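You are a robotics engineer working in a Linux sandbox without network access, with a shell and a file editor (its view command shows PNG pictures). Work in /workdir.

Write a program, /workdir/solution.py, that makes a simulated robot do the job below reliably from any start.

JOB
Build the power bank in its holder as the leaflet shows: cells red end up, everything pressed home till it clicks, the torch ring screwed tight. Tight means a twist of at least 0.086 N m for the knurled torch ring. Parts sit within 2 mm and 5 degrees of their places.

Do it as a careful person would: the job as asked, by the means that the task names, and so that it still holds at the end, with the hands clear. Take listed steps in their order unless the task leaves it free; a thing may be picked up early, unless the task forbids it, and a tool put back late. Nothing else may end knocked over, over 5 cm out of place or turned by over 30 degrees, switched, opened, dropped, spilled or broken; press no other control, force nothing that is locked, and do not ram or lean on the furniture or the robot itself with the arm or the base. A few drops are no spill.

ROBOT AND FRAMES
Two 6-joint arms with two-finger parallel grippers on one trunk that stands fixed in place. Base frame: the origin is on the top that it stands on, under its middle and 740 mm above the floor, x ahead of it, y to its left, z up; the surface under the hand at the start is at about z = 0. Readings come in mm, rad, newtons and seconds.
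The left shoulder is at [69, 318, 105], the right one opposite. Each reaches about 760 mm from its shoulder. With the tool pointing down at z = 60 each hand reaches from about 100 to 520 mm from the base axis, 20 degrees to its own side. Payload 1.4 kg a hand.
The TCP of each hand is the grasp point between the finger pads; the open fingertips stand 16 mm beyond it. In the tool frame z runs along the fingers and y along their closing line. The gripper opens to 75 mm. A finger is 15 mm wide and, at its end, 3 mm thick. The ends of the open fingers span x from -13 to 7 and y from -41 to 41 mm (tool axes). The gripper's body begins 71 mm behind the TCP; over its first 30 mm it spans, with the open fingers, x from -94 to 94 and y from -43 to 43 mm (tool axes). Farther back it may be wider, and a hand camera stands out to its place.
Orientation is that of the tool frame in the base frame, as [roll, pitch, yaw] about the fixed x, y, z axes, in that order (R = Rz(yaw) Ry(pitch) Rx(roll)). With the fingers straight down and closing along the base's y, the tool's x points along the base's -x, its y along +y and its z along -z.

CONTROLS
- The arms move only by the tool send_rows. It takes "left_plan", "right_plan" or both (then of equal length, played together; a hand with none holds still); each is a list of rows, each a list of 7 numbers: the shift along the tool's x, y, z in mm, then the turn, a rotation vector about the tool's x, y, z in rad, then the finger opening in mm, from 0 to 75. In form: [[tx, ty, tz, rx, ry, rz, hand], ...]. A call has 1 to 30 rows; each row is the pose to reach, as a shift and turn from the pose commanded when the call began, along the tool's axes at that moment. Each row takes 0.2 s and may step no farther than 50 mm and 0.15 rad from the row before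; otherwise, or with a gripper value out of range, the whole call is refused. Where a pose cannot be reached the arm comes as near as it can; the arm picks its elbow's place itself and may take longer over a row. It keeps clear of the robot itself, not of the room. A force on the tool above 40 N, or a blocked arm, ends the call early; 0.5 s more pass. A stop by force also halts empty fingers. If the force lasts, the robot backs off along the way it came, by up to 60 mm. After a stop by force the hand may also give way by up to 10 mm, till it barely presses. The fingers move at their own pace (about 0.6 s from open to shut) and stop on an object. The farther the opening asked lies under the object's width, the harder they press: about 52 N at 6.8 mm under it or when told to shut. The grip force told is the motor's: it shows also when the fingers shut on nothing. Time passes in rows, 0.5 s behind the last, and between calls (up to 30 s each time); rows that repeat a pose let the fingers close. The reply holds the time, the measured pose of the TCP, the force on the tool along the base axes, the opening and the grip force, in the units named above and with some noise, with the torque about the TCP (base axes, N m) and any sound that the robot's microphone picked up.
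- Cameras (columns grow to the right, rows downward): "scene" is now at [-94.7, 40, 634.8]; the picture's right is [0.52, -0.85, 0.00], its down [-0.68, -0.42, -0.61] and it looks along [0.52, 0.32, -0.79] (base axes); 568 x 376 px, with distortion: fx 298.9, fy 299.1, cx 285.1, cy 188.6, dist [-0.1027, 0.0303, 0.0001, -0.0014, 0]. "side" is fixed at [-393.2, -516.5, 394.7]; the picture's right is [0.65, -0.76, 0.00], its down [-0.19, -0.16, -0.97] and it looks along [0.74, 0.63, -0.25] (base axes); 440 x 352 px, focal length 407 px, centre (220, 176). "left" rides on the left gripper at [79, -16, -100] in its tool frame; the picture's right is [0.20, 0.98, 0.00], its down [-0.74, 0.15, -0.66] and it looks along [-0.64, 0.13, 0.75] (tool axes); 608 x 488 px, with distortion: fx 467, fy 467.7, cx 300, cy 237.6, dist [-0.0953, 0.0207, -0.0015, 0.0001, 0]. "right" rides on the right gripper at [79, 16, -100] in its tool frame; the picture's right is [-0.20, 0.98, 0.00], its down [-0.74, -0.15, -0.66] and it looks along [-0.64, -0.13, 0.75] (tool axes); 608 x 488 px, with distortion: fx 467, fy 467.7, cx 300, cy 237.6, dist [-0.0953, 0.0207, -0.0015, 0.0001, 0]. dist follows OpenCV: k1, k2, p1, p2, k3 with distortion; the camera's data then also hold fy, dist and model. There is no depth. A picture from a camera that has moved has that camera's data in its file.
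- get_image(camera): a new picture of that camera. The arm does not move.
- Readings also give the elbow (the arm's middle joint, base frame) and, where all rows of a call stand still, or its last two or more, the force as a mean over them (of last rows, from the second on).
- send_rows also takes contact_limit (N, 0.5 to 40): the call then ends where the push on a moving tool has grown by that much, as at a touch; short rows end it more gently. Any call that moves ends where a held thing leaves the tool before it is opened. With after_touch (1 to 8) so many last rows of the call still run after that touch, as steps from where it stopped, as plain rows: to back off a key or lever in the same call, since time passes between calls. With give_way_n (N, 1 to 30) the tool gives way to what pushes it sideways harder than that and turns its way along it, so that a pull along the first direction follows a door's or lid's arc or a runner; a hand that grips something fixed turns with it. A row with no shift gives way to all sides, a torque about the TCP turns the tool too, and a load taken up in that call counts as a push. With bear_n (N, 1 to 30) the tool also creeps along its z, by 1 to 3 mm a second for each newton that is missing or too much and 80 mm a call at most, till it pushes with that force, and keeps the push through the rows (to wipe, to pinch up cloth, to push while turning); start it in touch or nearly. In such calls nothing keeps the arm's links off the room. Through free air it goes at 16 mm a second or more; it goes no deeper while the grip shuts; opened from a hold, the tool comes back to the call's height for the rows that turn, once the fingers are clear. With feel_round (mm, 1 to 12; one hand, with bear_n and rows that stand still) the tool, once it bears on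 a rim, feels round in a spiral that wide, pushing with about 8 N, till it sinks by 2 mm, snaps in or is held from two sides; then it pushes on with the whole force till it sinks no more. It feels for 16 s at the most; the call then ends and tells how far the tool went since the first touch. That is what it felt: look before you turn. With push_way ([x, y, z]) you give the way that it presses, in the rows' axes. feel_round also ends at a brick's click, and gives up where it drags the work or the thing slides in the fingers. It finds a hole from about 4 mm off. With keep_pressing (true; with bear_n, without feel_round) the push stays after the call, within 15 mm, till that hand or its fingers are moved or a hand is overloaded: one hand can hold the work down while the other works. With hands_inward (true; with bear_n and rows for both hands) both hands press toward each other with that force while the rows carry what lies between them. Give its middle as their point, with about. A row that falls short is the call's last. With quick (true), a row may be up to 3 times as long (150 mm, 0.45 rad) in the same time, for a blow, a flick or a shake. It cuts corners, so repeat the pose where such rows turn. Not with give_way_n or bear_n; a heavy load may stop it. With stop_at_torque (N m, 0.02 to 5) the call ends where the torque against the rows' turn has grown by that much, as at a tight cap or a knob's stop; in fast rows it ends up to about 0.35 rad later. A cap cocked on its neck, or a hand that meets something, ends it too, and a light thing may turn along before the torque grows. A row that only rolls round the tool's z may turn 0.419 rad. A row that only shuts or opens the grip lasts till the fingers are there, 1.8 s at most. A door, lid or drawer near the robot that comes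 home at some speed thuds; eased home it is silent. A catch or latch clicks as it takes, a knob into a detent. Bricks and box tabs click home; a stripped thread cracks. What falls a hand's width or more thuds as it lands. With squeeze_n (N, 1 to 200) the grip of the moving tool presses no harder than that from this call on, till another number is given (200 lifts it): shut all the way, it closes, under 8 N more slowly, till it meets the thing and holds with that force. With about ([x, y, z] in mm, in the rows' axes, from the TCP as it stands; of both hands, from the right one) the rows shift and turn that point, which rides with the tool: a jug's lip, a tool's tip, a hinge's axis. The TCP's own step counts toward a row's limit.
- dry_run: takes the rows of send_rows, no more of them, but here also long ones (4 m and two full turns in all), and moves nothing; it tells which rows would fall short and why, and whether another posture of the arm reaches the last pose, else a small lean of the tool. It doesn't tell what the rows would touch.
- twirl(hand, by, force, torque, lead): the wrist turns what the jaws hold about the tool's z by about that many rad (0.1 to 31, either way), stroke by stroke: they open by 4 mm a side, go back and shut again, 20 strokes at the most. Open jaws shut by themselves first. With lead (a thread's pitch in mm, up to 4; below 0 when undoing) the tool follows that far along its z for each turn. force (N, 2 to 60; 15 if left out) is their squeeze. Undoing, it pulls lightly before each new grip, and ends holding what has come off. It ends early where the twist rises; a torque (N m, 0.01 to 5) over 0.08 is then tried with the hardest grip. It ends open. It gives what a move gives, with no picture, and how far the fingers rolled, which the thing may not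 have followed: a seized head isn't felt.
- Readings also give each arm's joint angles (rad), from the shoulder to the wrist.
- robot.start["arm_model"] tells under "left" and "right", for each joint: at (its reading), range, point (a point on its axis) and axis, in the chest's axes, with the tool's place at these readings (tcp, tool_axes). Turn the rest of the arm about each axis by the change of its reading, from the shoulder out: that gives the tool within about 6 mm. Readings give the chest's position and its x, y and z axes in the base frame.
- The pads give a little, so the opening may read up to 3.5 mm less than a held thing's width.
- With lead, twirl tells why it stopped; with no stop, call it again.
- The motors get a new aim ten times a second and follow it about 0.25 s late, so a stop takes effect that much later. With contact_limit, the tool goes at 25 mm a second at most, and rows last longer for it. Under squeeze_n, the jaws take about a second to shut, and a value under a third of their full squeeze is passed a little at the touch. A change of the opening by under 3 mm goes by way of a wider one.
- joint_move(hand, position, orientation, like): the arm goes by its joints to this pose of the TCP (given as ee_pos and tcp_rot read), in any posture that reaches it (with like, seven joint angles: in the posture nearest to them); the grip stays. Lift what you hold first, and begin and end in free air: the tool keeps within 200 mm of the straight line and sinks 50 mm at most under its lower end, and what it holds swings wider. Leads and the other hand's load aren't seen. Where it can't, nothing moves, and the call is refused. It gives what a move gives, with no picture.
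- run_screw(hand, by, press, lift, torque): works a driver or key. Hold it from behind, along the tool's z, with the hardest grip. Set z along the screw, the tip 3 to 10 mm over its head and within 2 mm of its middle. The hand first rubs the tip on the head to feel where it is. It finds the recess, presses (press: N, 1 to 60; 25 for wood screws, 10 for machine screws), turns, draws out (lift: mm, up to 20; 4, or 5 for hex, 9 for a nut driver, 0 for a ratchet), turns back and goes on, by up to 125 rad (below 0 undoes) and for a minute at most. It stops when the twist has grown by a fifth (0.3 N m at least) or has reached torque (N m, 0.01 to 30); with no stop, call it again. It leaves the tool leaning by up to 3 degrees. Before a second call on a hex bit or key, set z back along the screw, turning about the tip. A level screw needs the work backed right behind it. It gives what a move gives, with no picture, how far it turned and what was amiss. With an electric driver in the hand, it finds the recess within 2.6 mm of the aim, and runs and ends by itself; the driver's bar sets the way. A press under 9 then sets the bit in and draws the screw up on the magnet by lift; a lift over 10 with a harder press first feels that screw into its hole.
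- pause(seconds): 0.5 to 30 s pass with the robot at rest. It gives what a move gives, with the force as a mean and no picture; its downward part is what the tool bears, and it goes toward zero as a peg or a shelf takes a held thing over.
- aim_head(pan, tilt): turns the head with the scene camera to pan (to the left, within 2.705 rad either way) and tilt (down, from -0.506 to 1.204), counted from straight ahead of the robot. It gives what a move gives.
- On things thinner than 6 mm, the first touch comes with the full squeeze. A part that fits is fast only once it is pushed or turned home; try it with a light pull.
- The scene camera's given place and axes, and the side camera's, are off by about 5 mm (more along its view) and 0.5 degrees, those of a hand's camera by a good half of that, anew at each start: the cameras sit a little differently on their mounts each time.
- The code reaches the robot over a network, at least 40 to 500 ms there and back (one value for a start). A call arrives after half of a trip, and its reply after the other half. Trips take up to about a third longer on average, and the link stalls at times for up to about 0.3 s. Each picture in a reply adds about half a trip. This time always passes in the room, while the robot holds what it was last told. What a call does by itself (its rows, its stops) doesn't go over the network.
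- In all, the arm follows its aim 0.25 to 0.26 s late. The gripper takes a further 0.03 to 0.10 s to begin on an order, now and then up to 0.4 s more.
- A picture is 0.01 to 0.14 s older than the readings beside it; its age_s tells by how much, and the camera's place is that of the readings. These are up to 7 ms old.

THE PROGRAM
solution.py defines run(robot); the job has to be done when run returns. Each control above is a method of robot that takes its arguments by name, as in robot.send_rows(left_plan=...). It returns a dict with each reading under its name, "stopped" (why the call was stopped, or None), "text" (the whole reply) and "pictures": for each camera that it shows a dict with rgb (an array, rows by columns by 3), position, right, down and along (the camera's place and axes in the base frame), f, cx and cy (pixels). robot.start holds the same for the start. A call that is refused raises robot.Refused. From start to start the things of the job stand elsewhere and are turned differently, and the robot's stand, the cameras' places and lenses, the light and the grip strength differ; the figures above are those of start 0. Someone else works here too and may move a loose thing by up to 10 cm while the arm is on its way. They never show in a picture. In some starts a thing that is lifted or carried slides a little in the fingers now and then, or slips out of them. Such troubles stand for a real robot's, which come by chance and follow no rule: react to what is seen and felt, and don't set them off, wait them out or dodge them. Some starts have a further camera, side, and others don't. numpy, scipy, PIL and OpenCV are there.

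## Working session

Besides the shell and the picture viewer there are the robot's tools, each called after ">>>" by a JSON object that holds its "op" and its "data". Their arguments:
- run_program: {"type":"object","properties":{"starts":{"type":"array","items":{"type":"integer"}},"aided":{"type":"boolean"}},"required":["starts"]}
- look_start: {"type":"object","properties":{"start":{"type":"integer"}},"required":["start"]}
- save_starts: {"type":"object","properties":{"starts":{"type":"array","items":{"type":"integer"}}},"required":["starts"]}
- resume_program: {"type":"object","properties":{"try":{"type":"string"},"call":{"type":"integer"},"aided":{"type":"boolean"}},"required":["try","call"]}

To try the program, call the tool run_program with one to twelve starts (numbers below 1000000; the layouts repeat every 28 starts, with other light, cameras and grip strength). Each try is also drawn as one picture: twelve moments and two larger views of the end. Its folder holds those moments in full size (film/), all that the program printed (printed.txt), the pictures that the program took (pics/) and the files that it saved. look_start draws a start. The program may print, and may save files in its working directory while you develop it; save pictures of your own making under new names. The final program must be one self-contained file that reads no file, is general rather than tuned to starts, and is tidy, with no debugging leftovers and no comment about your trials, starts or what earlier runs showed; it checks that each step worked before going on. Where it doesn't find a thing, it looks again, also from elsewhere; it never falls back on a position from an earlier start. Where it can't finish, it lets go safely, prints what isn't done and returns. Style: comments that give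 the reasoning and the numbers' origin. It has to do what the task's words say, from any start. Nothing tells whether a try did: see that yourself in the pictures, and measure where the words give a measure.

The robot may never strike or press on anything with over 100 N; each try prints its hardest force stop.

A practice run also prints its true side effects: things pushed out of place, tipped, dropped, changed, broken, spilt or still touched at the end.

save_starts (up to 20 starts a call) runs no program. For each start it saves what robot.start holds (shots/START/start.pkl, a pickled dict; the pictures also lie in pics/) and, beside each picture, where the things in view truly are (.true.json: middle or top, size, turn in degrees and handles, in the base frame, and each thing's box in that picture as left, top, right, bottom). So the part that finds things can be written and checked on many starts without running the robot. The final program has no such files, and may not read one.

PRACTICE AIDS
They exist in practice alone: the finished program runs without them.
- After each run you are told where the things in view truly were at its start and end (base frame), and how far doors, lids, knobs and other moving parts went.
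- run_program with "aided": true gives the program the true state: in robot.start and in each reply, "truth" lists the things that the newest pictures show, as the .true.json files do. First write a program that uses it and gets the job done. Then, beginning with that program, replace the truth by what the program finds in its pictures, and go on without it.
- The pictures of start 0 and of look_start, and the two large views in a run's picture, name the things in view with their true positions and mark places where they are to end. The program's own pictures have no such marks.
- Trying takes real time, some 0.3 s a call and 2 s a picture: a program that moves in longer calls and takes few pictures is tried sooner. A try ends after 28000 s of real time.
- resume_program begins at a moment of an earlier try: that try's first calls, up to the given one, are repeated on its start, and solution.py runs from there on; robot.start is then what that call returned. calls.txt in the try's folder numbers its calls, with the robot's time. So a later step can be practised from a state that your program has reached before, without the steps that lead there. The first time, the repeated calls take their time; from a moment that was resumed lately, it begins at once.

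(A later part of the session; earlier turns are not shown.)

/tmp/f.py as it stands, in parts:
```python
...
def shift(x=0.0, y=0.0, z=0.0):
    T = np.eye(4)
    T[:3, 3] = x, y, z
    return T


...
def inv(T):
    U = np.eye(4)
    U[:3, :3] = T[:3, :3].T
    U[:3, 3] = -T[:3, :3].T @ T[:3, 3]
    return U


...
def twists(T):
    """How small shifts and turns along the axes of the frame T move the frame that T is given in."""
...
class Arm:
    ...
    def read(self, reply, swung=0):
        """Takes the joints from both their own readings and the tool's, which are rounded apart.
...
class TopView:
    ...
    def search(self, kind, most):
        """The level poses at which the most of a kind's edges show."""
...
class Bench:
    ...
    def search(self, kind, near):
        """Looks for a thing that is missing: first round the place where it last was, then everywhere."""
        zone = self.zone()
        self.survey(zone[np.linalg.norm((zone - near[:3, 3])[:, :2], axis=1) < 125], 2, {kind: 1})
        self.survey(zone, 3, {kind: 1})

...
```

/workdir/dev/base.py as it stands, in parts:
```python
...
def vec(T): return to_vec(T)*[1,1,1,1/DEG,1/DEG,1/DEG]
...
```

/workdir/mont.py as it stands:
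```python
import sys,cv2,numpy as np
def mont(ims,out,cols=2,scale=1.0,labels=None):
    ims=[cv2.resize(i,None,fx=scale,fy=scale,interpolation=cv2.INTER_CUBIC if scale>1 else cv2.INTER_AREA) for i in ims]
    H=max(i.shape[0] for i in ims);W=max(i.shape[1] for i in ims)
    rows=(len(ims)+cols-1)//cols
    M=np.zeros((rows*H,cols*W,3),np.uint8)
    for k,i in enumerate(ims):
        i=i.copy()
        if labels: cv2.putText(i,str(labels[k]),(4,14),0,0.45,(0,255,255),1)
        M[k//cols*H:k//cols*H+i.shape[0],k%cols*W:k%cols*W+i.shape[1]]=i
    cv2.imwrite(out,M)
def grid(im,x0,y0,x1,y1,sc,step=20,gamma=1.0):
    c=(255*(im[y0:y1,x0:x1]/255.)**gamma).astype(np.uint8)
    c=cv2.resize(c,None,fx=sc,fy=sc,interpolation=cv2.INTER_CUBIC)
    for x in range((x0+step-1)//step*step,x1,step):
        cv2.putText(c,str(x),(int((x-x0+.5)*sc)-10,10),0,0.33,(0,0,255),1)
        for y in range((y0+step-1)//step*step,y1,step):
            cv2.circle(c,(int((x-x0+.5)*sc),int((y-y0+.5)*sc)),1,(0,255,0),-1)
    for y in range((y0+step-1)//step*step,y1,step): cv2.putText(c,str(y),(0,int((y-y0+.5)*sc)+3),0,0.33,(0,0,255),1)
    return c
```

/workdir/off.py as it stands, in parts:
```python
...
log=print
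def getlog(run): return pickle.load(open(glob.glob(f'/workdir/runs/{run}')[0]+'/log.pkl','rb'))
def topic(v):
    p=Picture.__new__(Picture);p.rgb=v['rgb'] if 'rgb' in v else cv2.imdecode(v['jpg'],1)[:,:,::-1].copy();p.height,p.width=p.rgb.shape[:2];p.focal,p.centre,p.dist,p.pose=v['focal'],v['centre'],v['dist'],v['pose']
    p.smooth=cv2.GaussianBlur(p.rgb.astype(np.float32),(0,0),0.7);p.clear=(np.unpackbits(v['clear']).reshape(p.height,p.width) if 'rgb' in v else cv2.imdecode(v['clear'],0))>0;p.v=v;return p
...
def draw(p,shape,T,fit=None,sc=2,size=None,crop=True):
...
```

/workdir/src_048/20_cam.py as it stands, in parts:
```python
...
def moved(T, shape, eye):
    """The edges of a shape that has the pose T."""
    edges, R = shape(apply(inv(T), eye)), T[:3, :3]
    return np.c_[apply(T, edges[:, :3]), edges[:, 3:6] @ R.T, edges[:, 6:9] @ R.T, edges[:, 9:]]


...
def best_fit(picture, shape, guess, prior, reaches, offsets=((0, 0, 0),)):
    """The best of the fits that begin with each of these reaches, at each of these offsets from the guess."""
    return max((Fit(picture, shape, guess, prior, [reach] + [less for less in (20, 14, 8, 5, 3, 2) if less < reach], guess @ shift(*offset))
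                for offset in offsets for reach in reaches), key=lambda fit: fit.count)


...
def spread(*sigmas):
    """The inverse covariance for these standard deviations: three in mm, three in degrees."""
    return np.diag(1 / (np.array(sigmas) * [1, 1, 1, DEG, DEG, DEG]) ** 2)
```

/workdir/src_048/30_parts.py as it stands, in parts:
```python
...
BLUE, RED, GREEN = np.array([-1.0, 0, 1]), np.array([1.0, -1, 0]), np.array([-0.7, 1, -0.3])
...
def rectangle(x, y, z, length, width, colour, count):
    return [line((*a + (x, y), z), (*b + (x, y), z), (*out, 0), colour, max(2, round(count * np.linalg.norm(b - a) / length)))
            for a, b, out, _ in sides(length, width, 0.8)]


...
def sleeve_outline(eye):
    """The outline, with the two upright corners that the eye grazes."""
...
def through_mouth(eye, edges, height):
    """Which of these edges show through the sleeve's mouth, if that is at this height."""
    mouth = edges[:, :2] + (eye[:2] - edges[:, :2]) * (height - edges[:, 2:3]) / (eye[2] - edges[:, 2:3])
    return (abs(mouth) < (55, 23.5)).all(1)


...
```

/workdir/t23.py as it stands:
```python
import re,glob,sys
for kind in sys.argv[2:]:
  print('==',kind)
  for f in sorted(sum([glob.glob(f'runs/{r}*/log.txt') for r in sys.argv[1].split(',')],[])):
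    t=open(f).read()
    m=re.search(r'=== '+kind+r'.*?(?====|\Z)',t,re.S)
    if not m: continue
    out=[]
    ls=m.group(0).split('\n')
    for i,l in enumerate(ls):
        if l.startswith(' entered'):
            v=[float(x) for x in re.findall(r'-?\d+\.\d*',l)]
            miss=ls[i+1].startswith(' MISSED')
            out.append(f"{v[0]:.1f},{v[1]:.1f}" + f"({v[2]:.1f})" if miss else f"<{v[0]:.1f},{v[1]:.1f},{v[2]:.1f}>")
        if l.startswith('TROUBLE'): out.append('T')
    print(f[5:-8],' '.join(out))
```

```bash
cd /workdir; python t23.py 048 sleeve red torch | cut -c1-420; f(){ echo == $1; awk "/=== $2/{p=1} /=== $3/{p=0} p" runs/048_start$1/log.txt | grep -v "lined\|inspect\|grip \|turned\|dry_run" | cut -c1-140 | head -$4; }; f 106 grey cell 20; f 108 orange red 30; f 109 red board 14; f 109 sleeve cover 22
```

```text
== sleeve
048_start101 <0.2,-0.8,-4.7> <0.3,-0.6,-2.8>
048_start103 T <-0.3,1.8,-2.8> <0.3,0.6,-2.8>
048_start104 <-0.8,0.7,-2.6> <1.3,-0.9,-2.8>
048_start105 <0.2,0.5,-3.0> 0.4,0.0(1.2) 0.8,-0.4(1.3) 1.5,-0.0(-0.4) 0.6,-0.7(0.9) 1.3,-0.0(-0.5) 0.5,-1.3(0.9) 0.3,0.4(0.8) 0.9,0.8(0.8) <1.7,-0.2,-2.7>
048_start106 <0.7,-0.3,-3.4> <-0.0,0.2,-1.9>
048_start107 <-0.5,0.5,-5.9> 2.2,-1.3(0.7) 1.8,-0.7(1.3) 0.3,-0.5(0.9) -0.8,-0.3(0.5) 0.5,0.6(1.1) -0.5,0.5(1.3) -0.1,-0.3(0.6) <1.4,0.5,-3.5>
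048_start108 <1.1,-0.7,-3.1> <0.7,0.1,-2.6>
048_start109 <0.1,-0.2,-3.9> 0.9,-0.6(0.4) 0.1,-0.5(0.9) -0.2,-0.4(0.7) -0.0,-0.1(1.0) -0.5,0.6(0.5) 1.8,-0.6(0.4) -0.8,-0.3(1.1) 1.0,-1.1(0.6) 1.6,0.7(1.0) -0.6,-0.1(0.7) -0.5,-0.1(0.3) -0.8,-0.5(0.7) 0.8,-1.2(-0.3) -0.4,0.4(0.9) 1.7,-0.2(0.4) -0.6,-0.5(0.6) T <-0.1,0.4,-4.0> <-0.7,1.7,0.6>
048_start110 <-0.3,0.5,-3.8> <2.4,-0.2,-3.3>
048_start111 <0.7,0.9,-2.4> <0.4,0.0,-2.4>
048_start125 <-0.4,-1.0,-4.3> <0.3,0.1,-3.2>
== red
048_start101 <-0.4,-0.1,-3.7>
048_start103 <-0.2,0.3,-1.9>
048_start104 T -1.1,0.9(-0.8) <-0.4,0.6,-1.4>
048_start105 <0.1,0.3,-1.3>
048_start106 <-0.2,-0.1,-3.7>
048_start107 T T T <0.2,0.5,-1.7>
048_start108 <-0.1,-0.1,-2.0>
048_start109 -0.2,-0.1(0.1) 0.6,0.8(0.1) -0.1,-0.3(0.8) -1.3,0.6(0.7) 1.4,0.6(0.6) 0.7,-1.0(0.5) -1.8,-0.7(0.5) -0.4,2.3(0.2) 2.2,-0.4(0.1) -0.7,-0.9(0.3) -2.2,1.0(0.3) 2.2,1.3(0.6) 1.8,-1.1(0.9) -1.2,-1.8(0.5) 0.5,1.9(0.5) -1.8,1.6(0.8) T <-0.1,-0.1,-2.4>
048_start110 <-0.5,0.5,-1.7>
048_start111 <0.1,-0.3,-2.8>
048_start125 <0.3,-0.2,-1.8>
== torch
048_start101 <-0.6,1.5,-3.0>
048_start103 <0.3,0.2,-3.0>
048_start104 -0.5,-0.1(-0.2) 0.3,-0.0(0.1) 0.3,-0.0(-0.3) -1.4,-0.0(-0.5) 0.8,-0.3(-0.2) -0.8,0.3(0.0) <-0.7,-1.2,-2.5>
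048_start105 0.0,-0.4(-0.8) <0.1,0.2,-2.7>
048_start106 0.3,-0.7(-0.1) <0.5,0.3,-3.1>
048_start107 -0.6,0.3(0.3) 0.2,0.0(-0.2) 0.6,-0.3(-0.9) -0.1,-0.6(-0.4) 0.6,0.7(-0.6) -1.6,-0.1(-0.6) 1.5,-0.2(-0.2) -0.4,0.8(-0.4) -0.6,-1.2(0.0) 1.2,0.9(-0.1) 0.8,-0.9(-0.1) -1.8,0.9(-0.2) -1.1,-1.2(-0.4) -0.4,1.7(-0.3) 2.1,-0.0(-0.2) -1.9,0.1(-0.3) T <-0.5,-0.3,-2.4>
048_start108 -0.0,-0.4(-0.4) -0.4,0.5(-0.3) 1.1,-0.5(-0.2) <-0.7,-0.1,-2.7>
048_start109 0.0,0.2(-0.3) <0.3,0.2,-2.9>
048_start110 0.1,-0.7(-1.1) <-0.3,0.2,-3.3>
048_start111 <-0.6,-0.2,-2.8>
== 106
=== grey cell spacer t 182.1 call 117
 close 0.99 180 [-0.84  0.09 -0.1  -0.15  0.29  0.04]
 at [-0.38 -0.18  0.68  0.13  0.34  0.02]
 held 0.98 158 [ 0.34  0.03  0.32  0.21 -0.05 -0.15] 42.6
 held 0.98 159 [-0.19 -0.04  0.27  0.1   0.19  0.04] 42.6
 fix 0.93 40 [ 0.62  0.62 -0.33  0.15 -0.09  0.01] sd [0.36 0.04 0.16]
 entered [-1.23  0.15 -3.18  0.84  0.84 -0.04] False
 pushed 12 [-0.95 -0.09  1.15  0.82  0.82 -0.06] False
   # 140 send_rows {'heard': 'snap'}
 pushed 18.0 [-0.62 -0.32  1.29  0.74  0.71 -0.07] True
   # 141 send_rows {'heard': 'pop'}
   # 148 send_rows {'heard': 'snap'}
 pressed [10.94  0.21 24.09] to [11.14 -0.51 23.05] True
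 fix 1.0 158 [ 0.59 -0.06 -0.   -0.08 -0.04  0.14] sd [0.1  0.04 0.16]
 measure grey cell spacer 0.98 [-0.43 -0.4   0.91 -0.03  0.42  0.01] []
== 108
=== orange cell spacer t 852.4 call 457
 fix 0.75 110 [ 0.37 -0.4  -0.38 -0.07 -0.06  0.17] sd [0.11 0.05 0.19]
 measure cell 0.69 [ 0.27 -4.45  0.    0.02 -0.   -0.  ] 
 measure cell 0.84 [ 0.48 -0.36  0.    0.   -0.    0.  ] 
 measure cell 0.94 [ 0.57 -0.72  0.    0.   -0.    0.  ] 
 measure cell 1.0 [ 0.7  -0.46  0.    0.   -0.01  0.  ] 
 measure cell 1.0 [ 0.85 -6.25 -0.    0.02  0.    0.  ] 
 measure cell 1.0 [ 0.36 -0.13  0.01  0.01 -0.02  0.  ] 
 measure cell 0.88 [ 0.4  -0.31  0.01 -0.   -0.01 -0.  ] 
 measure cell 0.94 [ 0.41 -0.81  0.    0.   -0.    0.  ] 
 measure cell 0.97 [ 0.34 -0.56  0.   -0.    0.   -0.  ] 
 measure cell 1.0 [ 0.62  0.01 -0.01 -0.01  0.01 -0.  ] 
  drag [-6.24 -0.89  0.  ] [-6.24 -0.89  0.  ]
  drag [-6.24 -0.89  0.  ] [-0.24 -0.28  0.  ]
  drag [-4.45 -0.3  -0.  ] [-4.45 -0.3  -0.  ]
  drag [-4.45 -0.3  -0.  ] [-0.21 -0.85  0.  ]
 fix 0.82 120 [ 0.33 -0.19 -0.15 -0.07 -0.08  0.04] sd [0.11 0.05 0.18]
 measure cell 0.72 [ 0.12 -1.08 -0.    0.01  0.    0.  ] 
 measure cell 0.78 [ 0.33 -0.49  0.    0.   -0.01  0.  ] 
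 measure cell 0.91 [ 0.39 -0.85  0.    0.   -0.01  0.  ] 
 measure cell 1.0 [ 0.44 -0.57 -0.    0.    0.    0.  ] 
 measure cell 1.0 [ 0.58 -0.6  -0.01 -0.    0.01 -0.  ] 
 measure cell 1.0 [ 0.29 -0.26  0.    0.01 -0.01 -0.  ] 
 measure cell 0.88 [ 0.28 -0.43  0.01  0.   -0.01  0.  ] 
 measure cell 0.97 [ 0.25 -0.94  0.    0.   -0.01  0.  ] 
 measure cell 1.0 [ 0.21 -0.72 -0.    0.    0.    0.  ] 
 measure cell 1.0 [ 0.46 -0.12 -0.01 -0.    0.01 -0.  ] 
 close 0.46 72 [-11.2   -1.17   0.2   -0.38   0.42  -0.32]
 at [-0.19 -0.33  0.42 -0.01 -0.11  0.11]
 held 0.34 55 [ 0.33 -0.09 -0.01 -0.13 -0.26  0.2 ] 42.6
== 109
=== red contact plate t 838.5 call 454
 close 1.0 144 [-0.19 -0.56  0.67  0.52 -0.6  -0.07]
 at [ 1.86 -0.22  3.51  1.16 -0.74 -0.46]
 held 1.0 117 [ 1.93  0.14 -0.6   0.93 -0.1   0.66] 36.8
 held 0.99 116 [ 0.16  0.03 -0.12  0.13 -0.07 -0.1 ] 36.8
 fix 0.99 79 [ 0.51 -0.86 -0.01 -0.2  -0.24  0.06] sd [0.2  0.08 0.16]
 held 0.99 116 [-0.14 -0.03  0.06  0.04  0.   -0.02] 36.8
 fix 0.93 69 [ 0.47  1.92 -0.29  0.23  0.06  0.1 ] sd [0.19 0.05 0.15]
 entered [-0.22 -0.15  0.11  0.8   0.04  0.17] False
 MISSED
 held 0.97 114 [-0.14 -0.05  0.09  0.02  0.05 -0.07] 36.8
 fix 0.97 70 [-1.12 -0.9   0.06  0.   -0.02 -0.26] sd [0.18 0.05 0.15]
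 entered [ 0.57  0.84  0.1   0.47  0.34 -0.13] False
 MISSED
== 109
=== sleeve t 1205.4 call 663
 close 0.98 59 [-2.4  -0.06  3.6   0.54 -0.11  0.18]
 at [-0.62 -0.71  0.19 -0.17  0.16 -0.16]
 held 0.93 56 [ 0.39 -0.3  -0.37 -0.3   0.22 -0.28] 52.2
 held 0.89 51 [-0.08 -0.53 -0.32  0.19 -0.34 -0.85] 52.2
 fix 0.89 75 [-0.16  0.52 -0.69  0.24  0.08 -0.18] sd [0.49 0.12 0.44]
 held 0.98 42 [-0.36 -0.04  0.33  0.04  0.33 -0.11] 52.2
 fix 0.0 0 [0. 0. 0. 0. 0. 0.] sd [0.9  0.87 0.74]
 entered [ 0.06 -0.24 -3.94  0.76  0.69  0.11] False
 held 0.95 41 [ 0.27 -0.24 -0.15 -0.41 -0.04 -0.07] 52.2
 fix 0.52 47 [ 1.19  0.24 -0.14 -0.04  0.03  0.31] sd [0.31 0.19 0.11]
 entered [ 0.94 -0.55  0.37 -0.45 -0.51  0.04] False
 MISSED
 held 0.95 41 [-0.01 -0.01  0.02 -0.02  0.01  0.03] 52.2
 fix 0.53 48 [-0.21 -0.91 -0.42 -0.07  0.08 -0.02] sd [0.3  0.21 0.11]
 entered [ 0.14 -0.46  0.86 -0.55 -0.09  0.25] False
 MISSED
 held 0.95 41 [ 0.02  0.04 -0.01  0.03 -0.01 -0.01] 52.2
 fix 0.53 47 [0.19 0.32 0.26 0.02 0.01 0.12] sd [0.32 0.23 0.11]
 entered [-0.24 -0.41  0.69 -0.1  -0.4   0.17] False
 MISSED
 held 0.93 40 [-0.    0.01 -0.01  0.02 -0.01  0.01] 52.2
```

```bash
cd /workdir; f(){ echo == $1; awk "/=== $2/{p=1} /=== $3/{p=0} p" runs/048_start$1/log.txt | grep -v "lined\|turned\|dry_run\|measure cell\|drag" | cut -c1-150 | $4; }; f 108 orange red "sed -n 4,24p"; f 109 sleeve cover "tail -22"; for s in 105 107; do f $s sleeve cover "head -16"; done;  for r in runs/048*; do echo -n "$r "; awk "/=== sleeve/{p=1} /=== cover/{p=0} p" $r/log.txt | grep -A3 -m1 entered | grep fix; done; python - <<'E'
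from off import *
for s in (105,107,109,108):
    L,V=getlog(f'048_start{s}')
    import re
    t=open(f'runs/048_start{s}/log.txt').read();n=int(re.search(r'=== %s.* call (\d+)'%('sleeve' if s!=108 else 'orange'),t).group(1))
    print(s,[(i,v['tag'][:3],v['n']) for i,v in enumerate(V) if n<v['n']<n+42 and v['tag']!='cell'])
E
```

```text
== 108
 inspect True [414.82 311.22   0.65  -0.39  -0.   102.85] moved [0.53 0.66 0.56] things 9
 grip 0.7 left [0.  0.  2.5 0.  0.  0. ] 60.0 q [ -4.29  26.88   6.04 -30.21  -1.57 -73.68]
 close 0.46 72 [-11.2   -1.17   0.2   -0.38   0.42  -0.32]
 at [-0.19 -0.33  0.42 -0.01 -0.11  0.11]
 held 0.34 55 [ 0.33 -0.09 -0.01 -0.13 -0.26  0.2 ] 42.6
 held 0.34 55 [ 0.46 -0.08 -0.18 -0.14 -0.26  0.18] 42.6
 fix 0.81 61 [-0.54 -0.29 -1.05  0.19 -0.06 -0.31] sd [0.15 0.09 0.37]
 held 0.37 59 [ 0.4  -0.09 -0.13  0.02 -0.22  0.25] 42.6
 fix 1.0 16 [ 0.43  0.43 -0.19  0.04  0.06  0.23] sd [0.74 0.1  0.56]
 entered [-0.55 -0.55 -3.25  0.63  0.36  0.12] False
 pushed 14 [-0.27 -0.43  0.71  0.59  0.24  0.17] False
 pushed 21.0 [-0.03 -0.07  0.4   0.7   0.17  0.17] False
 pressed [ 9.51 -0.32 80.62] to [ 9.16 -0.19 80.33] False
 pressed [-31.96  -0.33  80.54] to [-31.15   0.54  78.54] False
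 pressed [31.86  0.75 81.34] to [31.88  0.45 80.35] False
 fix 0.94 103 [ 0.48  0.46 -0.16  0.01  0.05  0.23] sd [0.11 0.05 0.21]
 measure orange cell spacer 0.24 [-1.12  0.55  4.38 -1.68  2.77 -2.03] []
 pressed [10.19  0.   89.19] to [10.09  1.29 79.38] False
 pressed [-31.61   0.12  88.39] to [-29.8    2.63  77.54] False
 pressed [31.47 -0.13 88.84] to [32.22  0.85 79.37] False
 fix 0.95 104 [ 0.39 -0.4  -0.16 -0.05  0.04  0.14] sd [0.11 0.05 0.21]
== 109
  down [-1.63 -0.96  2.67]
  down [-1.41 -1.28  5.53]
 put down [-0.94  0.2  -0.26 -0.07  0.02 -0.25] [434.23 470.36   0.     0.     0.    90.  ] []
 inspect True [434.44 467.46   0.06  -0.97   0.1   90.65] moved [ 0.4  -1.96  0.32] things 6
 grip 1.6 left [ 0.  0. 35.  0.  0.  0.] 75.0 q [ 30.92  34.79 -14.86 -22.87  -2.44  56.95]
 close 0.98 57 [-0.78  1.69 -0.07  0.61 -0.29  0.13]
 at [ 0.16  0.63  0.09 -0.09  0.67 -0.06]
 held 0.91 82 [ 1.85 -0.19 -0.1  -0.25 -0.37 -0.11] 52.3
 held 0.87 77 [ 0.05  0.05 -0.08  0.05  0.04 -0.  ] 52.3
 fix 0.84 80 [ 1.76 -1.24 -5.52  0.13 -0.38  0.26] sd [0.15 0.1  0.33]
 held 0.9 81 [ 0.13  0.04  0.2   0.07 -0.05 -0.02] 52.3
 fix 0.0 0 [0. 0. 0. 0. 0. 0.] sd [0.82 0.81 0.62]
 entered [-0.15  0.4  -4.    0.87  0.4   0.04] False
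 held 0.74 23 [ 0.11  0.06  0.05  0.05 -0.1   0.04] 52.3
 fix 0.3 29 [ 0.56  2.27  0.19  0.18 -0.04  0.12] sd [0.36 0.18 0.24]
   # 873 send_rows {'heard': 'snap'}
 entered [-0.72  1.67  0.58  0.25 -0.12 -0.05] True
 fix 1.0 52 [-0.46 -0.12 -0.33  0.01  0.07  0.05] sd [0.13 0.06 0.35]
 measure sleeve 0.86 [-1.26 -1.74  0.3  -1.15  1.32  0.15] []
 pressed [ 0.84 -0.32 93.03] to [ 0.62 -0.58 93.14] True
 fix 1.0 53 [-0.63 -0.35 -0.25 -0.02  0.03 -0.  ] sd [0.13 0.06 0.33]
 measure sleeve 0.87 [-1.32 -1.62  0.37 -0.96  1.45  0.17] []
== 105
=== sleeve t 954.0 call 556
 inspect True [506.53 113.65  -1.64  -0.08   1.03   2.52] moved [-2.32  0.47 -1.32] things 6
 grip 3.0 left [  3.88   0.    36.6    0.   -20.     0.  ] 75.0 q [-23.88  39.61 -23.25 -36.57   8.96  27.14]
 close 1.0 58 [ 0.49  1.34  0.88 -0.08 -0.6   0.06]
 at [0.88 0.14 1.06 0.06 0.19 0.12]
 held 0.98 59 [ 1.22  0.2  -0.15  0.2   0.06  0.06] 52.2
 held 0.93 57 [-0.05 -0.17 -0.   -0.15 -0.03 -0.04] 52.2
 fix 0.82 49 [-0.93  1.21 -0.65  0.25  0.06 -0.17] sd [0.52 0.15 0.42]
 held 0.81 48 [-0.06 -0.16  0.07 -0.12  0.02  0.03] 52.2
 fix 0.0 0 [0. 0. 0. 0. 0. 0.] sd [0.92 0.87 0.73]
 entered [ 0.24  0.5  -3.02  0.55  0.19  0.  ] False
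 held 0.81 39 [ 0.17  0.16 -0.13  0.13 -0.01 -0.09] 52.2
 fix 0.54 50 [ 0.06 -0.71 -0.46 -0.01  0.1   0.09] sd [0.28 0.2  0.09]
 entered [ 0.44  0.02  1.25 -0.24 -0.01  0.12] False
 MISSED
 held 0.83 39 [ 0.02 -0.24 -0.05 -0.21  0.   -0.13] 52.2
== 107
=== sleeve t 1082.0 call 658
 inspect True [ 428.27 -159.78   -0.15   -1.22    1.01   81.75] moved [-1.65 -0.11  2.2 ] things 6
 grip 5.1 right [  3.88   0.    36.6    0.   -20.     0.  ] 75.0 q [ 19.86  22.34   3.04 -36.48  16.76  61.28]
 close 0.98 57 [ 0.7  -0.37  0.43  0.37 -1.18  0.25]
 at [-0.25  0.15  1.46  0.3   0.22 -0.18]
 held 0.75 46 [ 0.11 -0.04 -0.91 -0.   -0.21  0.03] 52.5
 held 0.83 49 [-0.09  0.15  0.3   0.07  0.28 -0.23] 52.5
 fix 0.97 33 [-0.65  0.49 -0.23  0.77  0.01 -0.13] sd [0.5  0.18 0.42]
 held 0.96 43 [ 0.03 -0.34 -0.09 -0.2  -0.13  0.15] 52.5
 fix 0.0 0 [0. 0. 0. 0. 0. 0.] sd [0.93 0.97 0.73]
 entered [-0.45  0.5  -5.87  0.09  0.41  0.05] False
 held 0.89 41 [-0.05 -0.12 -0.02 -0.2   0.18 -0.12] 52.5
 fix 0.57 50 [-0.15  0.55 -0.85 -0.01  0.14  0.08] sd [0.28 0.25 0.09]
 entered [ 2.23 -1.31  0.65 -0.61 -0.21  0.01] False
 MISSED
 held 0.85 39 [-0.    0.   -0.01  0.01 -0.02  0.03] 52.5
runs/048_start101  fix 0.78 85 [ 1.46  1.03 -1.12  0.05 -0.1   0.21] sd [0.19 0.23 0.09]
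runs/048_start102 runs/048_start103  fix 0.74 81 [ 1.64  0.26 -0.5   0.05 -0.16  0.23] sd [0.21 0.21 0.09]
runs/048_start104  fix 0.51 38 [ 0.07 -0.16 -0.68 -0.03  0.13 -0.  ] sd [0.41 0.23 0.11]
runs/048_start105  fix 0.54 50 [ 0.06 -0.71 -0.46 -0.01  0.1   0.09] sd [0.28 0.2  0.09]
runs/048_start106  fix 0.77 84 [-0.48  1.94 -1.54  0.32  0.18  0.24] sd [0.19 0.19 0.09]
runs/048_start107  fix 0.57 50 [-0.15  0.55 -0.85 -0.01  0.14  0.08] sd [0.28 0.25 0.09]
runs/048_start108  fix 0.72 79 [1.43 0.48 0.67 0.03 0.12 0.36] sd [0.2  0.2  0.09]
runs/048_start109  fix 0.52 47 [ 1.19  0.24 -0.14 -0.04  0.03  0.31] sd [0.31 0.19 0.11]
runs/048_start110  fix 0.53 47 [-0.54  0.46 -0.83  0.06  0.28  0.12] sd [0.31 0.29 0.1 ]
runs/048_start111  fix 0.56 49 [ 0.28  0.24 -0.56 -0.03  0.14  0.05] sd [0.3  0.28 0.1 ]
runs/048_start125  fix 0.72 78 [-0.68  0.13 -1.39  0.03 -0.09 -0.06] sd [0.18 0.22 0.09]
105 [(157, 'sle', 560), (158, 'sle', 564), (159, 'sle', 569), (160, 'sle', 573), (161, 'fix', 573), (162, 'sle', 577), (163, 'fix', 577), (164, 'sle', 585), (165, 'fix', 585), (166, 'sle', 593), (167, 'fix', 593)]
107 [(177, 'sle', 664), (178, 'sle', 668), (179, 'sle', 674), (180, 'sle', 677), (181, 'fix', 677), (182, 'sle', 681), (183, 'fix', 681), (184, 'sle', 687), (185, 'fix', 687), (186, 'sle', 697), (187, 'fix', 697)]
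109 [(194, 'sle', 667), (195, 'sle', 671), (196, 'sle', 678), (197, 'sle', 682), (198, 'fix', 682), (199, 'sle', 686), (200, 'fix', 686), (201, 'sle', 695), (202, 'fix', 695), (203, 'sle', 701), (204, 'fix', 701)]
108 [(120, 'fix', 460), (131, 'fix', 473), (142, 'ora', 477), (143, 'ora', 481), (144, 'ora', 485), (145, 'ora', 489), (146, 'fix', 489), (147, 'ora', 492), (148, 'fix', 492)]
```

```bash
cd /workdir; cat > t37.py <<'E'
from off import *
import re
ims=[]
for s,idx in((105,165),(109,202),(107,185)):
    L,V=getlog(f'048_start{s}');p=topic(V[idx]);held=V[idx-1]['fit'];W=V[idx]['fit'];B=V[idx]['built'][-1][1]
    top=(inv(W)@held)[2,3]+80
    def in_mouth(eye):
        e=moved(B,board_edges,eye);return e[through_mouth(eye,e,top)]
    def both(eye): return np.vstack([in_mouth(eye),moved(inv(W)@held,sleeve_outline,eye)])
    ims.append(draw(p,both,W,size=640))
    print(s,vec(B),vec(inv(W)@held))
L,V=getlog('048_start108')
for i in (142,143,144): ims.append(draw(topic(V[i]),orange_edges,V[i]['fit'],size=640))
H=max(i.shape[0] for i in ims);ims=[np.pad(i[:,:640],((0,H-i.shape[0]),(0,640-i[:,:640].shape[1]),(0,0))) for i in ims]
cv2.imwrite('v/a.png',np.vstack([np.hstack(ims[:3]),np.hstack(ims[3:])]))
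E
python t37.py; sed -n '/^def orange_edges/,/^def cover_edges/p' src/30_parts.py; sed -n '/^def best_fit/,/^def /p' src/20_cam.py;  for r in runs/04[68]*; do echo -n "$r "; awk "/=== sleeve/{p=1} /=== cover/{p=0} p" $r/log.txt | grep " grip" | tail -1 | cut -c1-70 | tr '\n' ' ';  awk "/=== sleeve/{p=1} /=== cover/{p=0} p" $r/log.txt | grep -A3 -m1 entered | grep fix | cut -c1-14 | tr '\n' ' '; awk "/=== sleeve/{p=1} /=== cover/{p=0} p" $r/log.txt | grep entered | tail -1;  done
```

```text
105 [  0.89  -0.34  82.93  -0.01  -0.04 179.4 ] [ 0.88  0.36 22.68 -0.8  -0.39 -0.29]
109 [-0.7  -0.31 82.99 -0.03 -0.03 -0.31] [-0.89 -0.92 22.97 -1.12 -0.26 -0.06]
107 [   0.8     0.03   82.95   -0.06    0.06 -179.6 ] [ 1.65  1.03 21.34 -0.21 -0.21  0.  ]
def orange_edges(eye):
    return np.vstack(box_outline(eye, 106.8, 43.8, 0, 10, 3, -1.5 * BLUE) + [circle(x, y, 10, 4, BLUE, 12) for x, y in GRID])


def red_edges(eye):
    strips = [edge for y in (-10.5, 10.5) for edge in rectangle(0, y, 2, 92.35, 6.3, -1.5 * RED, 16)]
    return np.vstack(box_outline(eye, 99.6, 37.55, 0, 2, 2, 1.5 * RED) + strips)


def board_edges(eye):
    """The green plate, its lamp and its two chips, less what its two sockets hide."""
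    edges = box_outline(eye, 97.7, 35.7, 4.4, 6, 2, 2 * GREEN) + [circle(0, 0, 6.5, 3.1, BRIGHT, 12)]
    for at in np.array([(18, 9, 0), (-18, -9, 0)]):
        edges += [edge[1::len(edge) // 4] + np.r_[at, np.zeros(9)] for edge in box_outline(eye - at, 9, 9, 6, 7.5, 1, -2 * GREEN)]
    edges = np.vstack(edges)
    for x in (-40, 40):
        edges = edges[~hidden(eye, edges[:, :3], (x - 4.5, -8, 6), (x + 4.5, 8, 15))]
    return edges


def sleeve_outline(eye):
    """The outline, with the two upright corners that the eye grazes."""
    edges = box_outline(eye, 115.7, 52.7, 0, 80, 4, 1.5 * BLUE)
    for way in np.array([(-1, -1), (-1, 1), (1, -1), (1, 1)]):
        if (eye[:2] * way > (57.85, 26.35)).sum() == 1:
            corner = np.r_[way * (55.85, 24.35), np.zeros(10)]
            grazed = sorted(can_sides(eye - corner[:3], 2, 3, 77, 1.5 * BLUE, 16), key=lambda edge: edge[0, 6:8] @ way)
            edges += [edge + corner for edge in grazed[1:]]
    return np.vstack(edges)


def sleeve_edges(eye):
    """A side that is seen at a flat angle mirrors the table: it is hardly blue, but still darker."""
    edges = sleeve_outline(eye)
    edges[(edges[:, 2] < 79) & (((eye - edges[:, :3]) * edges[:, 6:9]).sum(1) < 0.3 * np.linalg.norm(eye)), 9:] -= BRIGHT
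    return edges


def through_mouth(eye, edges, height):
    """Which of these edges show through the sleeve's mouth, if that is at this height."""
    mouth = edges[:, :2] + (eye[:2] - edges[:, :2]) * (height - edges[:, 2:3]) / (eye[2] - edges[:, 2:3])
    return (abs(mouth) < (55, 23.5)).all(1)


def held_sleeve_edges(eye):
    """In the hand little of the outline shows, but the lower rim does, through the sleeve."""
    rim = np.vstack(rectangle(0, 0, 0, 112, 49, BRIGHT - 1.5 * BLUE, 30))
    return np.vstack([sleeve_outline(eye), rim[through_mouth(eye, rim, 80)]])


def cover_edges(eye):
def best_fit(picture, shape, guess, prior, reaches, offsets=((0, 0, 0),)):
    """The best of the fits that begin with each of these reaches, at each of these offsets from the guess."""
    return max((Fit(picture, shape, guess, prior, [reach] + [less for less in (20, 14, 8, 5, 3, 2) if less < reach], guess @ shift(*offset))
                for offset in offsets for reach in reaches), key=lambda fit: fit.count)


def around(step, count=1):
runs/046_start100  grip 2.5 left [ 0.  0. 35.  0.  0.  0.] 75.0 q [ 55.07 -11.03  41.39   fix 0.68 66 [  entered [-0.1   0.63 -3.71  1.42  0.16  0.  ] False
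runs/046_start84  grip 1.6 left [ 0.  0. 35.  0.  0.  0.] 75.0 q [ 41.41 -17.16  45.86   fix 0.67 73 [  entered [ 0.03 -0.27 -3.08  0.48 -0.01  0.25] False
runs/046_start87  grip 2.3 left [ 0.  0. 35.  0.  0.  0.] 75.0 q [ 40.77 -11.11  42.5    fix 0.72 79 [  entered [-0.15  0.63 -3.42  0.88  0.32 -0.26] False
runs/046_start88  grip 1.9 left [ 0.  0. 35.  0.  0.  0.] 75.0 q [ 29.36 -15.88  45.63   fix 0.72 79 [  entered [-0.49  0.84 -3.28  0.54 -0.17 -0.22] False
runs/046_start89  grip 3.0 left [  3.88   0.    36.6    0.   -20.     0.  ] 75.0 q [-19  fix 0.57 52 [  entered [ 1.87  0.79 -3.73  0.46 -0.21  0.16] False
runs/046_start90  grip 3.3 right [  1.48   0.    35.78   0.   -10.     0.  ] 75.0 q [-1  fix 0.64 62 [  entered [ 1.03 -0.79 -4.29  0.05 -0.08 -0.1 ] False
runs/046_start91  grip 4.4 left [  3.88   0.    36.6    0.   -20.     0.  ] 75.0 q [-26  fix 0.43 40 [  entered [ 0.74  0.67 -4.82  1.17 -0.24 -0.02] False
runs/046_start93  grip 1.5 left [ 0.  0. 35.  0.  0.  0.] 75.0 q [ 46.63 -14.99  44.61   fix 0.73 80 [  entered [-0.05  0.06 -3.53  0.71  0.16  0.07] False
runs/046_start94 runs/046_start96  grip 4.9 left [  3.88   0.    36.6    0.   -20.     0.  ] 75.0 q [-30  fix 0.53 49 [  entered [ 1.36  1.09 -3.43  0.91 -0.49 -0.18] False
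runs/046_start97  grip 1.4 left [ 0.  0. 35.  0.  0.  0.] 75.0 q [ 55.18 -10.18  39.89   fix 0.77 84 [  entered [ 0.01 -0.22 -3.3  -0.78 -0.47  0.03] False
runs/046_start99  grip 2.2 left [ 0.  0. 35.  0.  0.  0.] 75.0 q [ 48.6   -6.3   37.94   fix 0.76 83 [  entered [ 0.64  0.59 -3.45 -0.29  0.17 -0.07] False
runs/048_start101  grip 2.6 left [-3.32  0.   36.15  0.   10.    0.  ] 75.0 q [-11.19  4  fix 0.78 85 [  entered [ 0.3  -0.62 -2.77 -0.91 -0.04  0.02] False
runs/048_start102 runs/048_start103  grip 1.7 left [ 0.  0. 35.  0.  0.  0.] 75.0 q [ 44.07  -8.27  39.61   fix 0.74 81 [  entered [ 0.27  0.59 -2.77  0.59 -0.65  0.02] False
runs/048_start104  grip 3.0 right [  3.88   0.    36.6    0.   -20.     0.  ] 75.0 q [ -  fix 0.51 38 [  entered [ 1.3  -0.92 -2.8  -0.33 -0.46  0.17] False
runs/048_start105  grip 3.0 left [  3.88   0.    36.6    0.   -20.     0.  ] 75.0 q [-23  fix 0.54 50 [  entered [ 1.73 -0.22 -2.67  0.13 -0.85  0.12] False
runs/048_start106  grip 1.6 left [ 0.  0. 35.  0.  0.  0.] 75.0 q [ 49.95  -8.58  39.92   fix 0.77 84 [  entered [-0.02  0.22 -1.85 -0.55 -0.12 -0.03] False
runs/048_start107  grip 5.1 right [  3.88   0.    36.6    0.   -20.     0.  ] 75.0 q [ 1  fix 0.57 50 [  entered [ 1.43  0.46 -3.47 -0.15 -0.07  0.24] False
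runs/048_start108  grip 2.4 left [ 0.  0. 35.  0.  0.  0.] 75.0 q [-31.2   35.41 -13.92   fix 0.72 79 [  entered [ 0.65  0.11 -2.63 -0.33 -0.05 -0.12] False
runs/048_start109  grip 1.6 left [ 0.  0. 35.  0.  0.  0.] 75.0 q [ 30.92  34.79 -14.86   fix 0.52 47 [  entered [-0.72  1.67  0.58  0.25 -0.12 -0.05] True
runs/048_start110  grip 3.0 left [  3.88   0.    36.6    0.   -20.     0.  ] 75.0 q [-22  fix 0.53 47 [  entered [ 2.43 -0.23 -3.31  0.26 -0.42  0.4 ] False
runs/048_start111  grip 3.0 right [  3.88   0.    36.6    0.   -20.     0.  ] 75.0 q [-1  fix 0.56 49 [  entered [ 0.36  0.02 -2.36  0.39 -0.13  0.06] False
runs/048_start125  grip 1.4 left [ 0.  0. 35.  0.  0.  0.] 75.0 q [ 55.6  -10.41  40.13   fix 0.72 78 [  entered [ 0.28  0.12 -3.19 -0.07 -0.41 -0.  ] False
```

View /workdir/v/a.png

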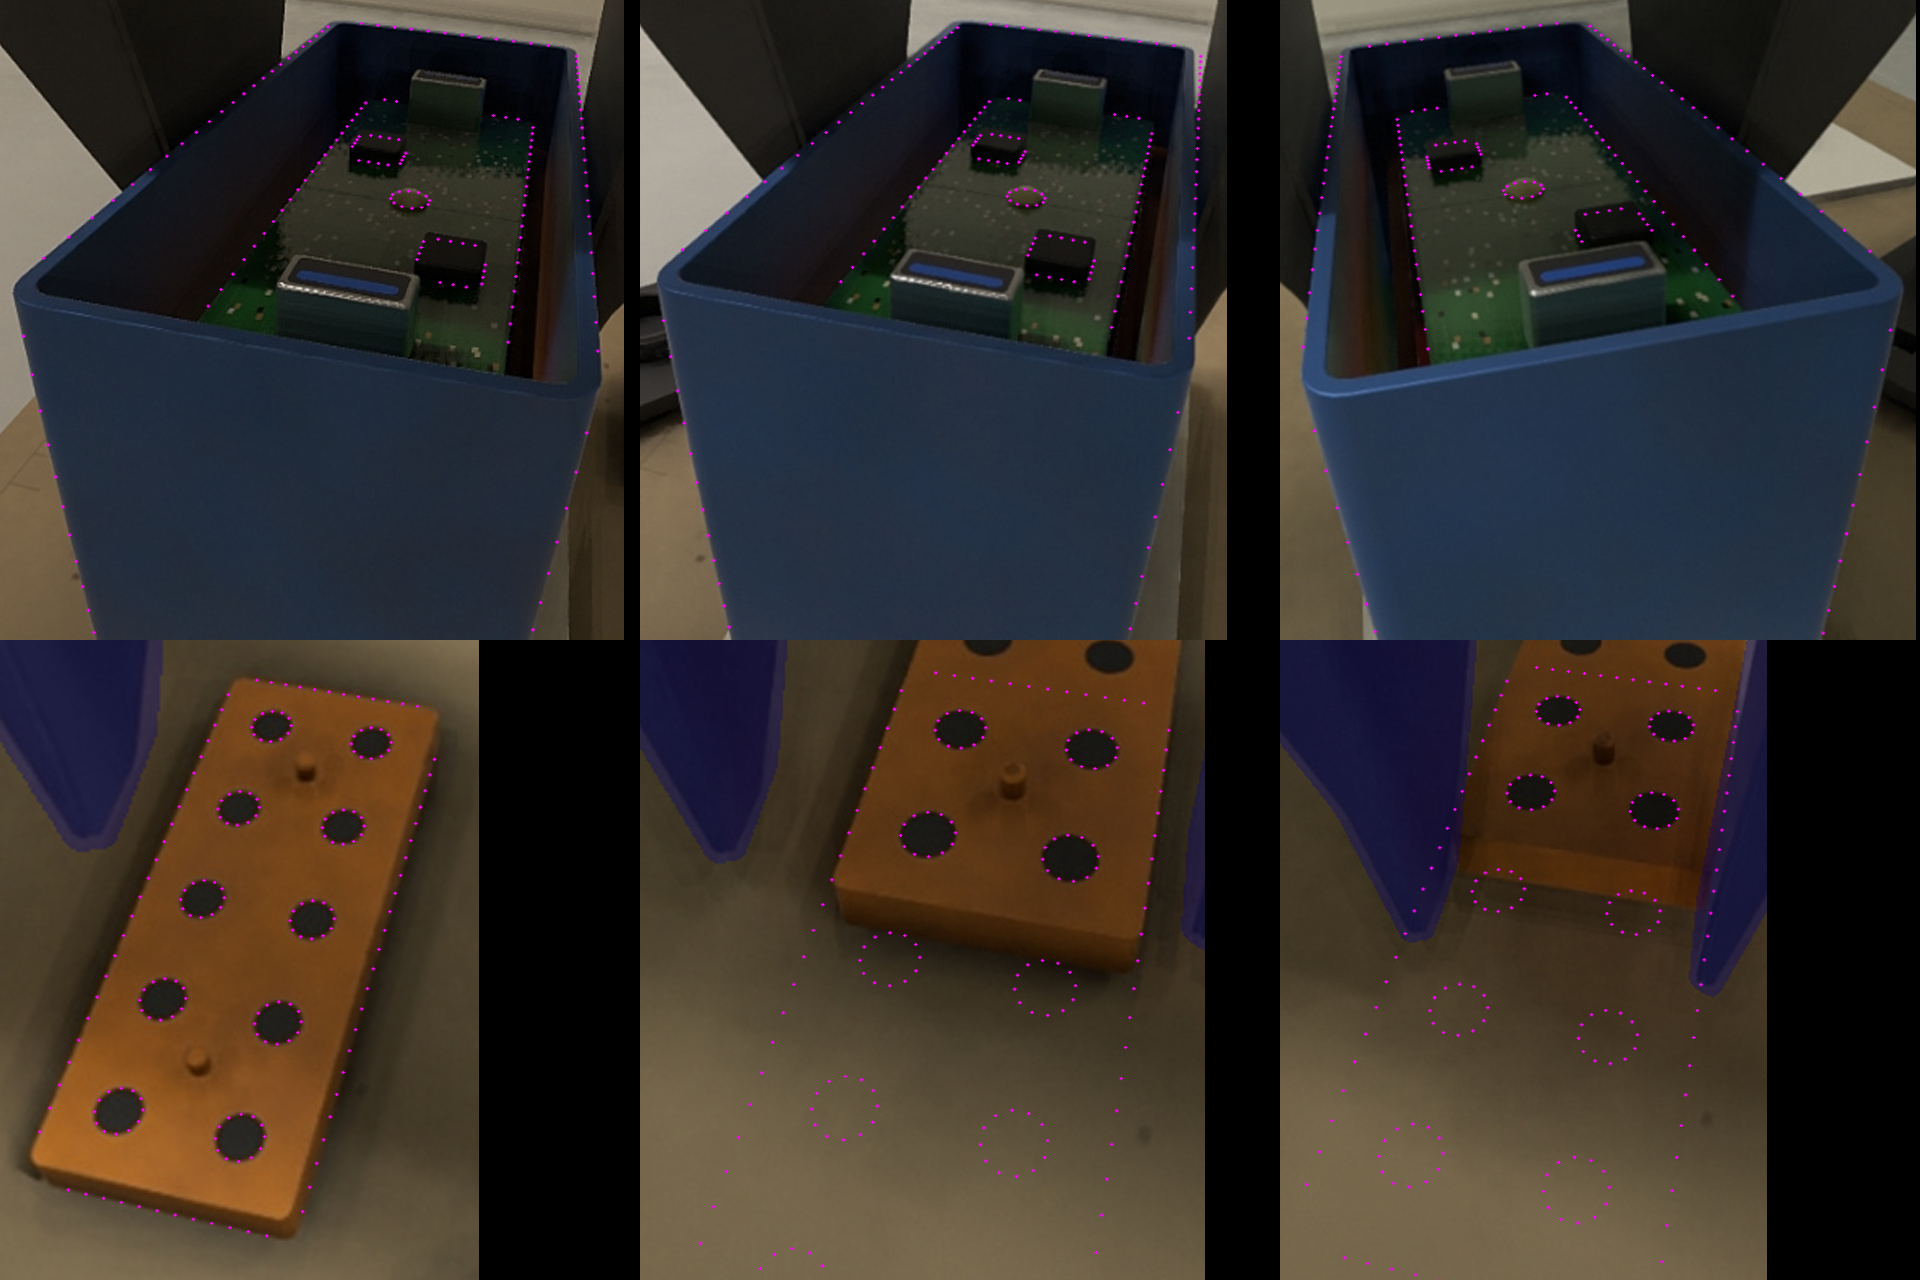

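```bash
cd /workdir; cat > t38.py <<'E'
from off import *
import re
D={}
for f in glob.glob('runs/04[468]*/log.txt'):
    k=None
    for l in open(f):
        if l.startswith('==='): k=l.split()[1]
        if l.startswith(' close'): D.setdefault(k,[]).append(float(l.split()[1]))
for k in D: print(k,sorted(D[k])[:9],len(D[k]))
def low(eye):
    rim=np.vstack(rectangle(0,0,80,112,49,-2*BLUE,30))
    rim=rim[((eye-rim[:,:3])*rim[:,6:9]).sum(1)>0]
    return np.vstack([sleeve_outline(eye),rim,rim[:0]])
for run in ['046_start89','046_start96','048_start105','048_start107','048_start110','048_start111','048_start104','046_start84','046_start88','048_start106','048_start108','048_start101']:
    L,V=getlog(run);t=open(f'runs/{run}/log.txt').read()
    last=re.findall(r'entered \[([^\]]*)',re.search(r'=== sleeve.*?===',t,re.S).group(0))[-1]
    i=[i for i,v in enumerate(V[:-1]) if v['tag']=='sleeve' and V[i+1]['tag']=='fix' and V[i+1]['n']==v['n']][-1]
    v=V[i];p=topic(v);held=v['mount']@v['fit'];J=twists(shift(z=-12)@held)
    fit=best_fit(p,low,v['fit'],J.T@spread(3,0.3,2,1.5,2,0.5)@J,(4,14,30))
    print(run,last[:12],round(fit.share,2),fit.count,vec(inv(v['fit'])@fit.pose))
E
python t38.py; sed -n '/^def rectangle/,/^def /p' src/30_parts.py src/20_cam.py
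```

```text
blue [0.94, 0.96, 0.96, 0.97, 0.97, 0.97, 0.98, 0.98, 0.98] 37
grey [0.11, 0.12, 0.8, 0.94, 0.94, 0.96, 0.96, 0.96, 0.96] 37
cell [0.82, 0.84, 0.86, 0.88, 0.88, 0.88, 0.88, 0.89, 0.89] 351
orange [0.04, 0.46, 0.92, 0.94, 0.94, 0.95, 0.96, 0.97, 0.97] 42
red [0.95, 0.95, 0.95, 0.95, 0.96, 0.96, 0.96, 0.96, 0.96] 41
board [0.0, 0.08, 0.24, 0.53, 0.57, 0.65, 0.66, 0.67, 0.7] 41
sleeve [0.78, 0.8, 0.81, 0.92, 0.95, 0.97, 0.98, 0.98, 0.98] 48
cover [0.06, 0.12, 0.58, 0.6, 0.62, 0.72, 0.76, 0.84, 0.87] 38
reflector [0.15, 0.65, 0.67, 0.68, 0.71, 0.72, 0.76, 0.79, 0.8] 33
torch [0.85, 0.85, 0.86, 0.88, 0.88, 0.88, 0.88, 0.88, 0.89] 33
None [0.76, 0.81] 2
046_start89  1.87  0.79  0.79 46 [ 0.21 -0.25 -0.33  0.16 -0.38 -0.45]
046_start96  1.36  1.09  0.73 44 [-0.13 -0.61 -0.19 -0.46 -0.26  0.03]
048_start105  1.73 -0.22  0.75 41 [ 0.22 -0.3  -0.43 -0.18 -0.31 -0.1 ]
048_start107  1.43  0.46  0.69 37 [ 0.6   0.22 -0.42  0.17 -0.4   0.06]
048_start110  2.43 -0.23  0.79 44 [ 0.07 -0.48 -0.26  0.11 -0.27 -0.67]
048_start111  0.36  0.02  0.71 42 [ 0.24  0.07 -0.28  0.04 -0.28  0.08]
048_start104  1.3  -0.92  0.73 44 [ 0.7   0.17 -0.35  0.09 -0.28  0.  ]
046_start84  0.03 -0.27  0.74 32 [ 0.87  0.01  0.49 -0.03 -0.93  0.08]
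046_start88 -0.49  0.84  0.89 34 [ 0.76  0.11  0.57  0.04 -0.89  0.06]
048_start106 -0.02  0.22  0.81 34 [ 0.64  0.5   0.33  0.43 -0.76 -0.1 ]
048_start108  0.65  0.11  0.53 31 [ 0.13  0.32 -0.13  0.28 -0.11 -0.21]
048_start101  0.3  -0.62  0.66 19 [-0.11 -0.01  0.16  0.   -0.39 -0.01]
def rectangle(x, y, z, length, width, colour, count):
    return [line((*a + (x, y), z), (*b + (x, y), z), (*out, 0), colour, max(2, round(count * np.linalg.norm(b - a) / length)))
            for a, b, out, _ in sides(length, width, 0.8)]


def can_sides(eye, radius, low, high, colour, count):
```

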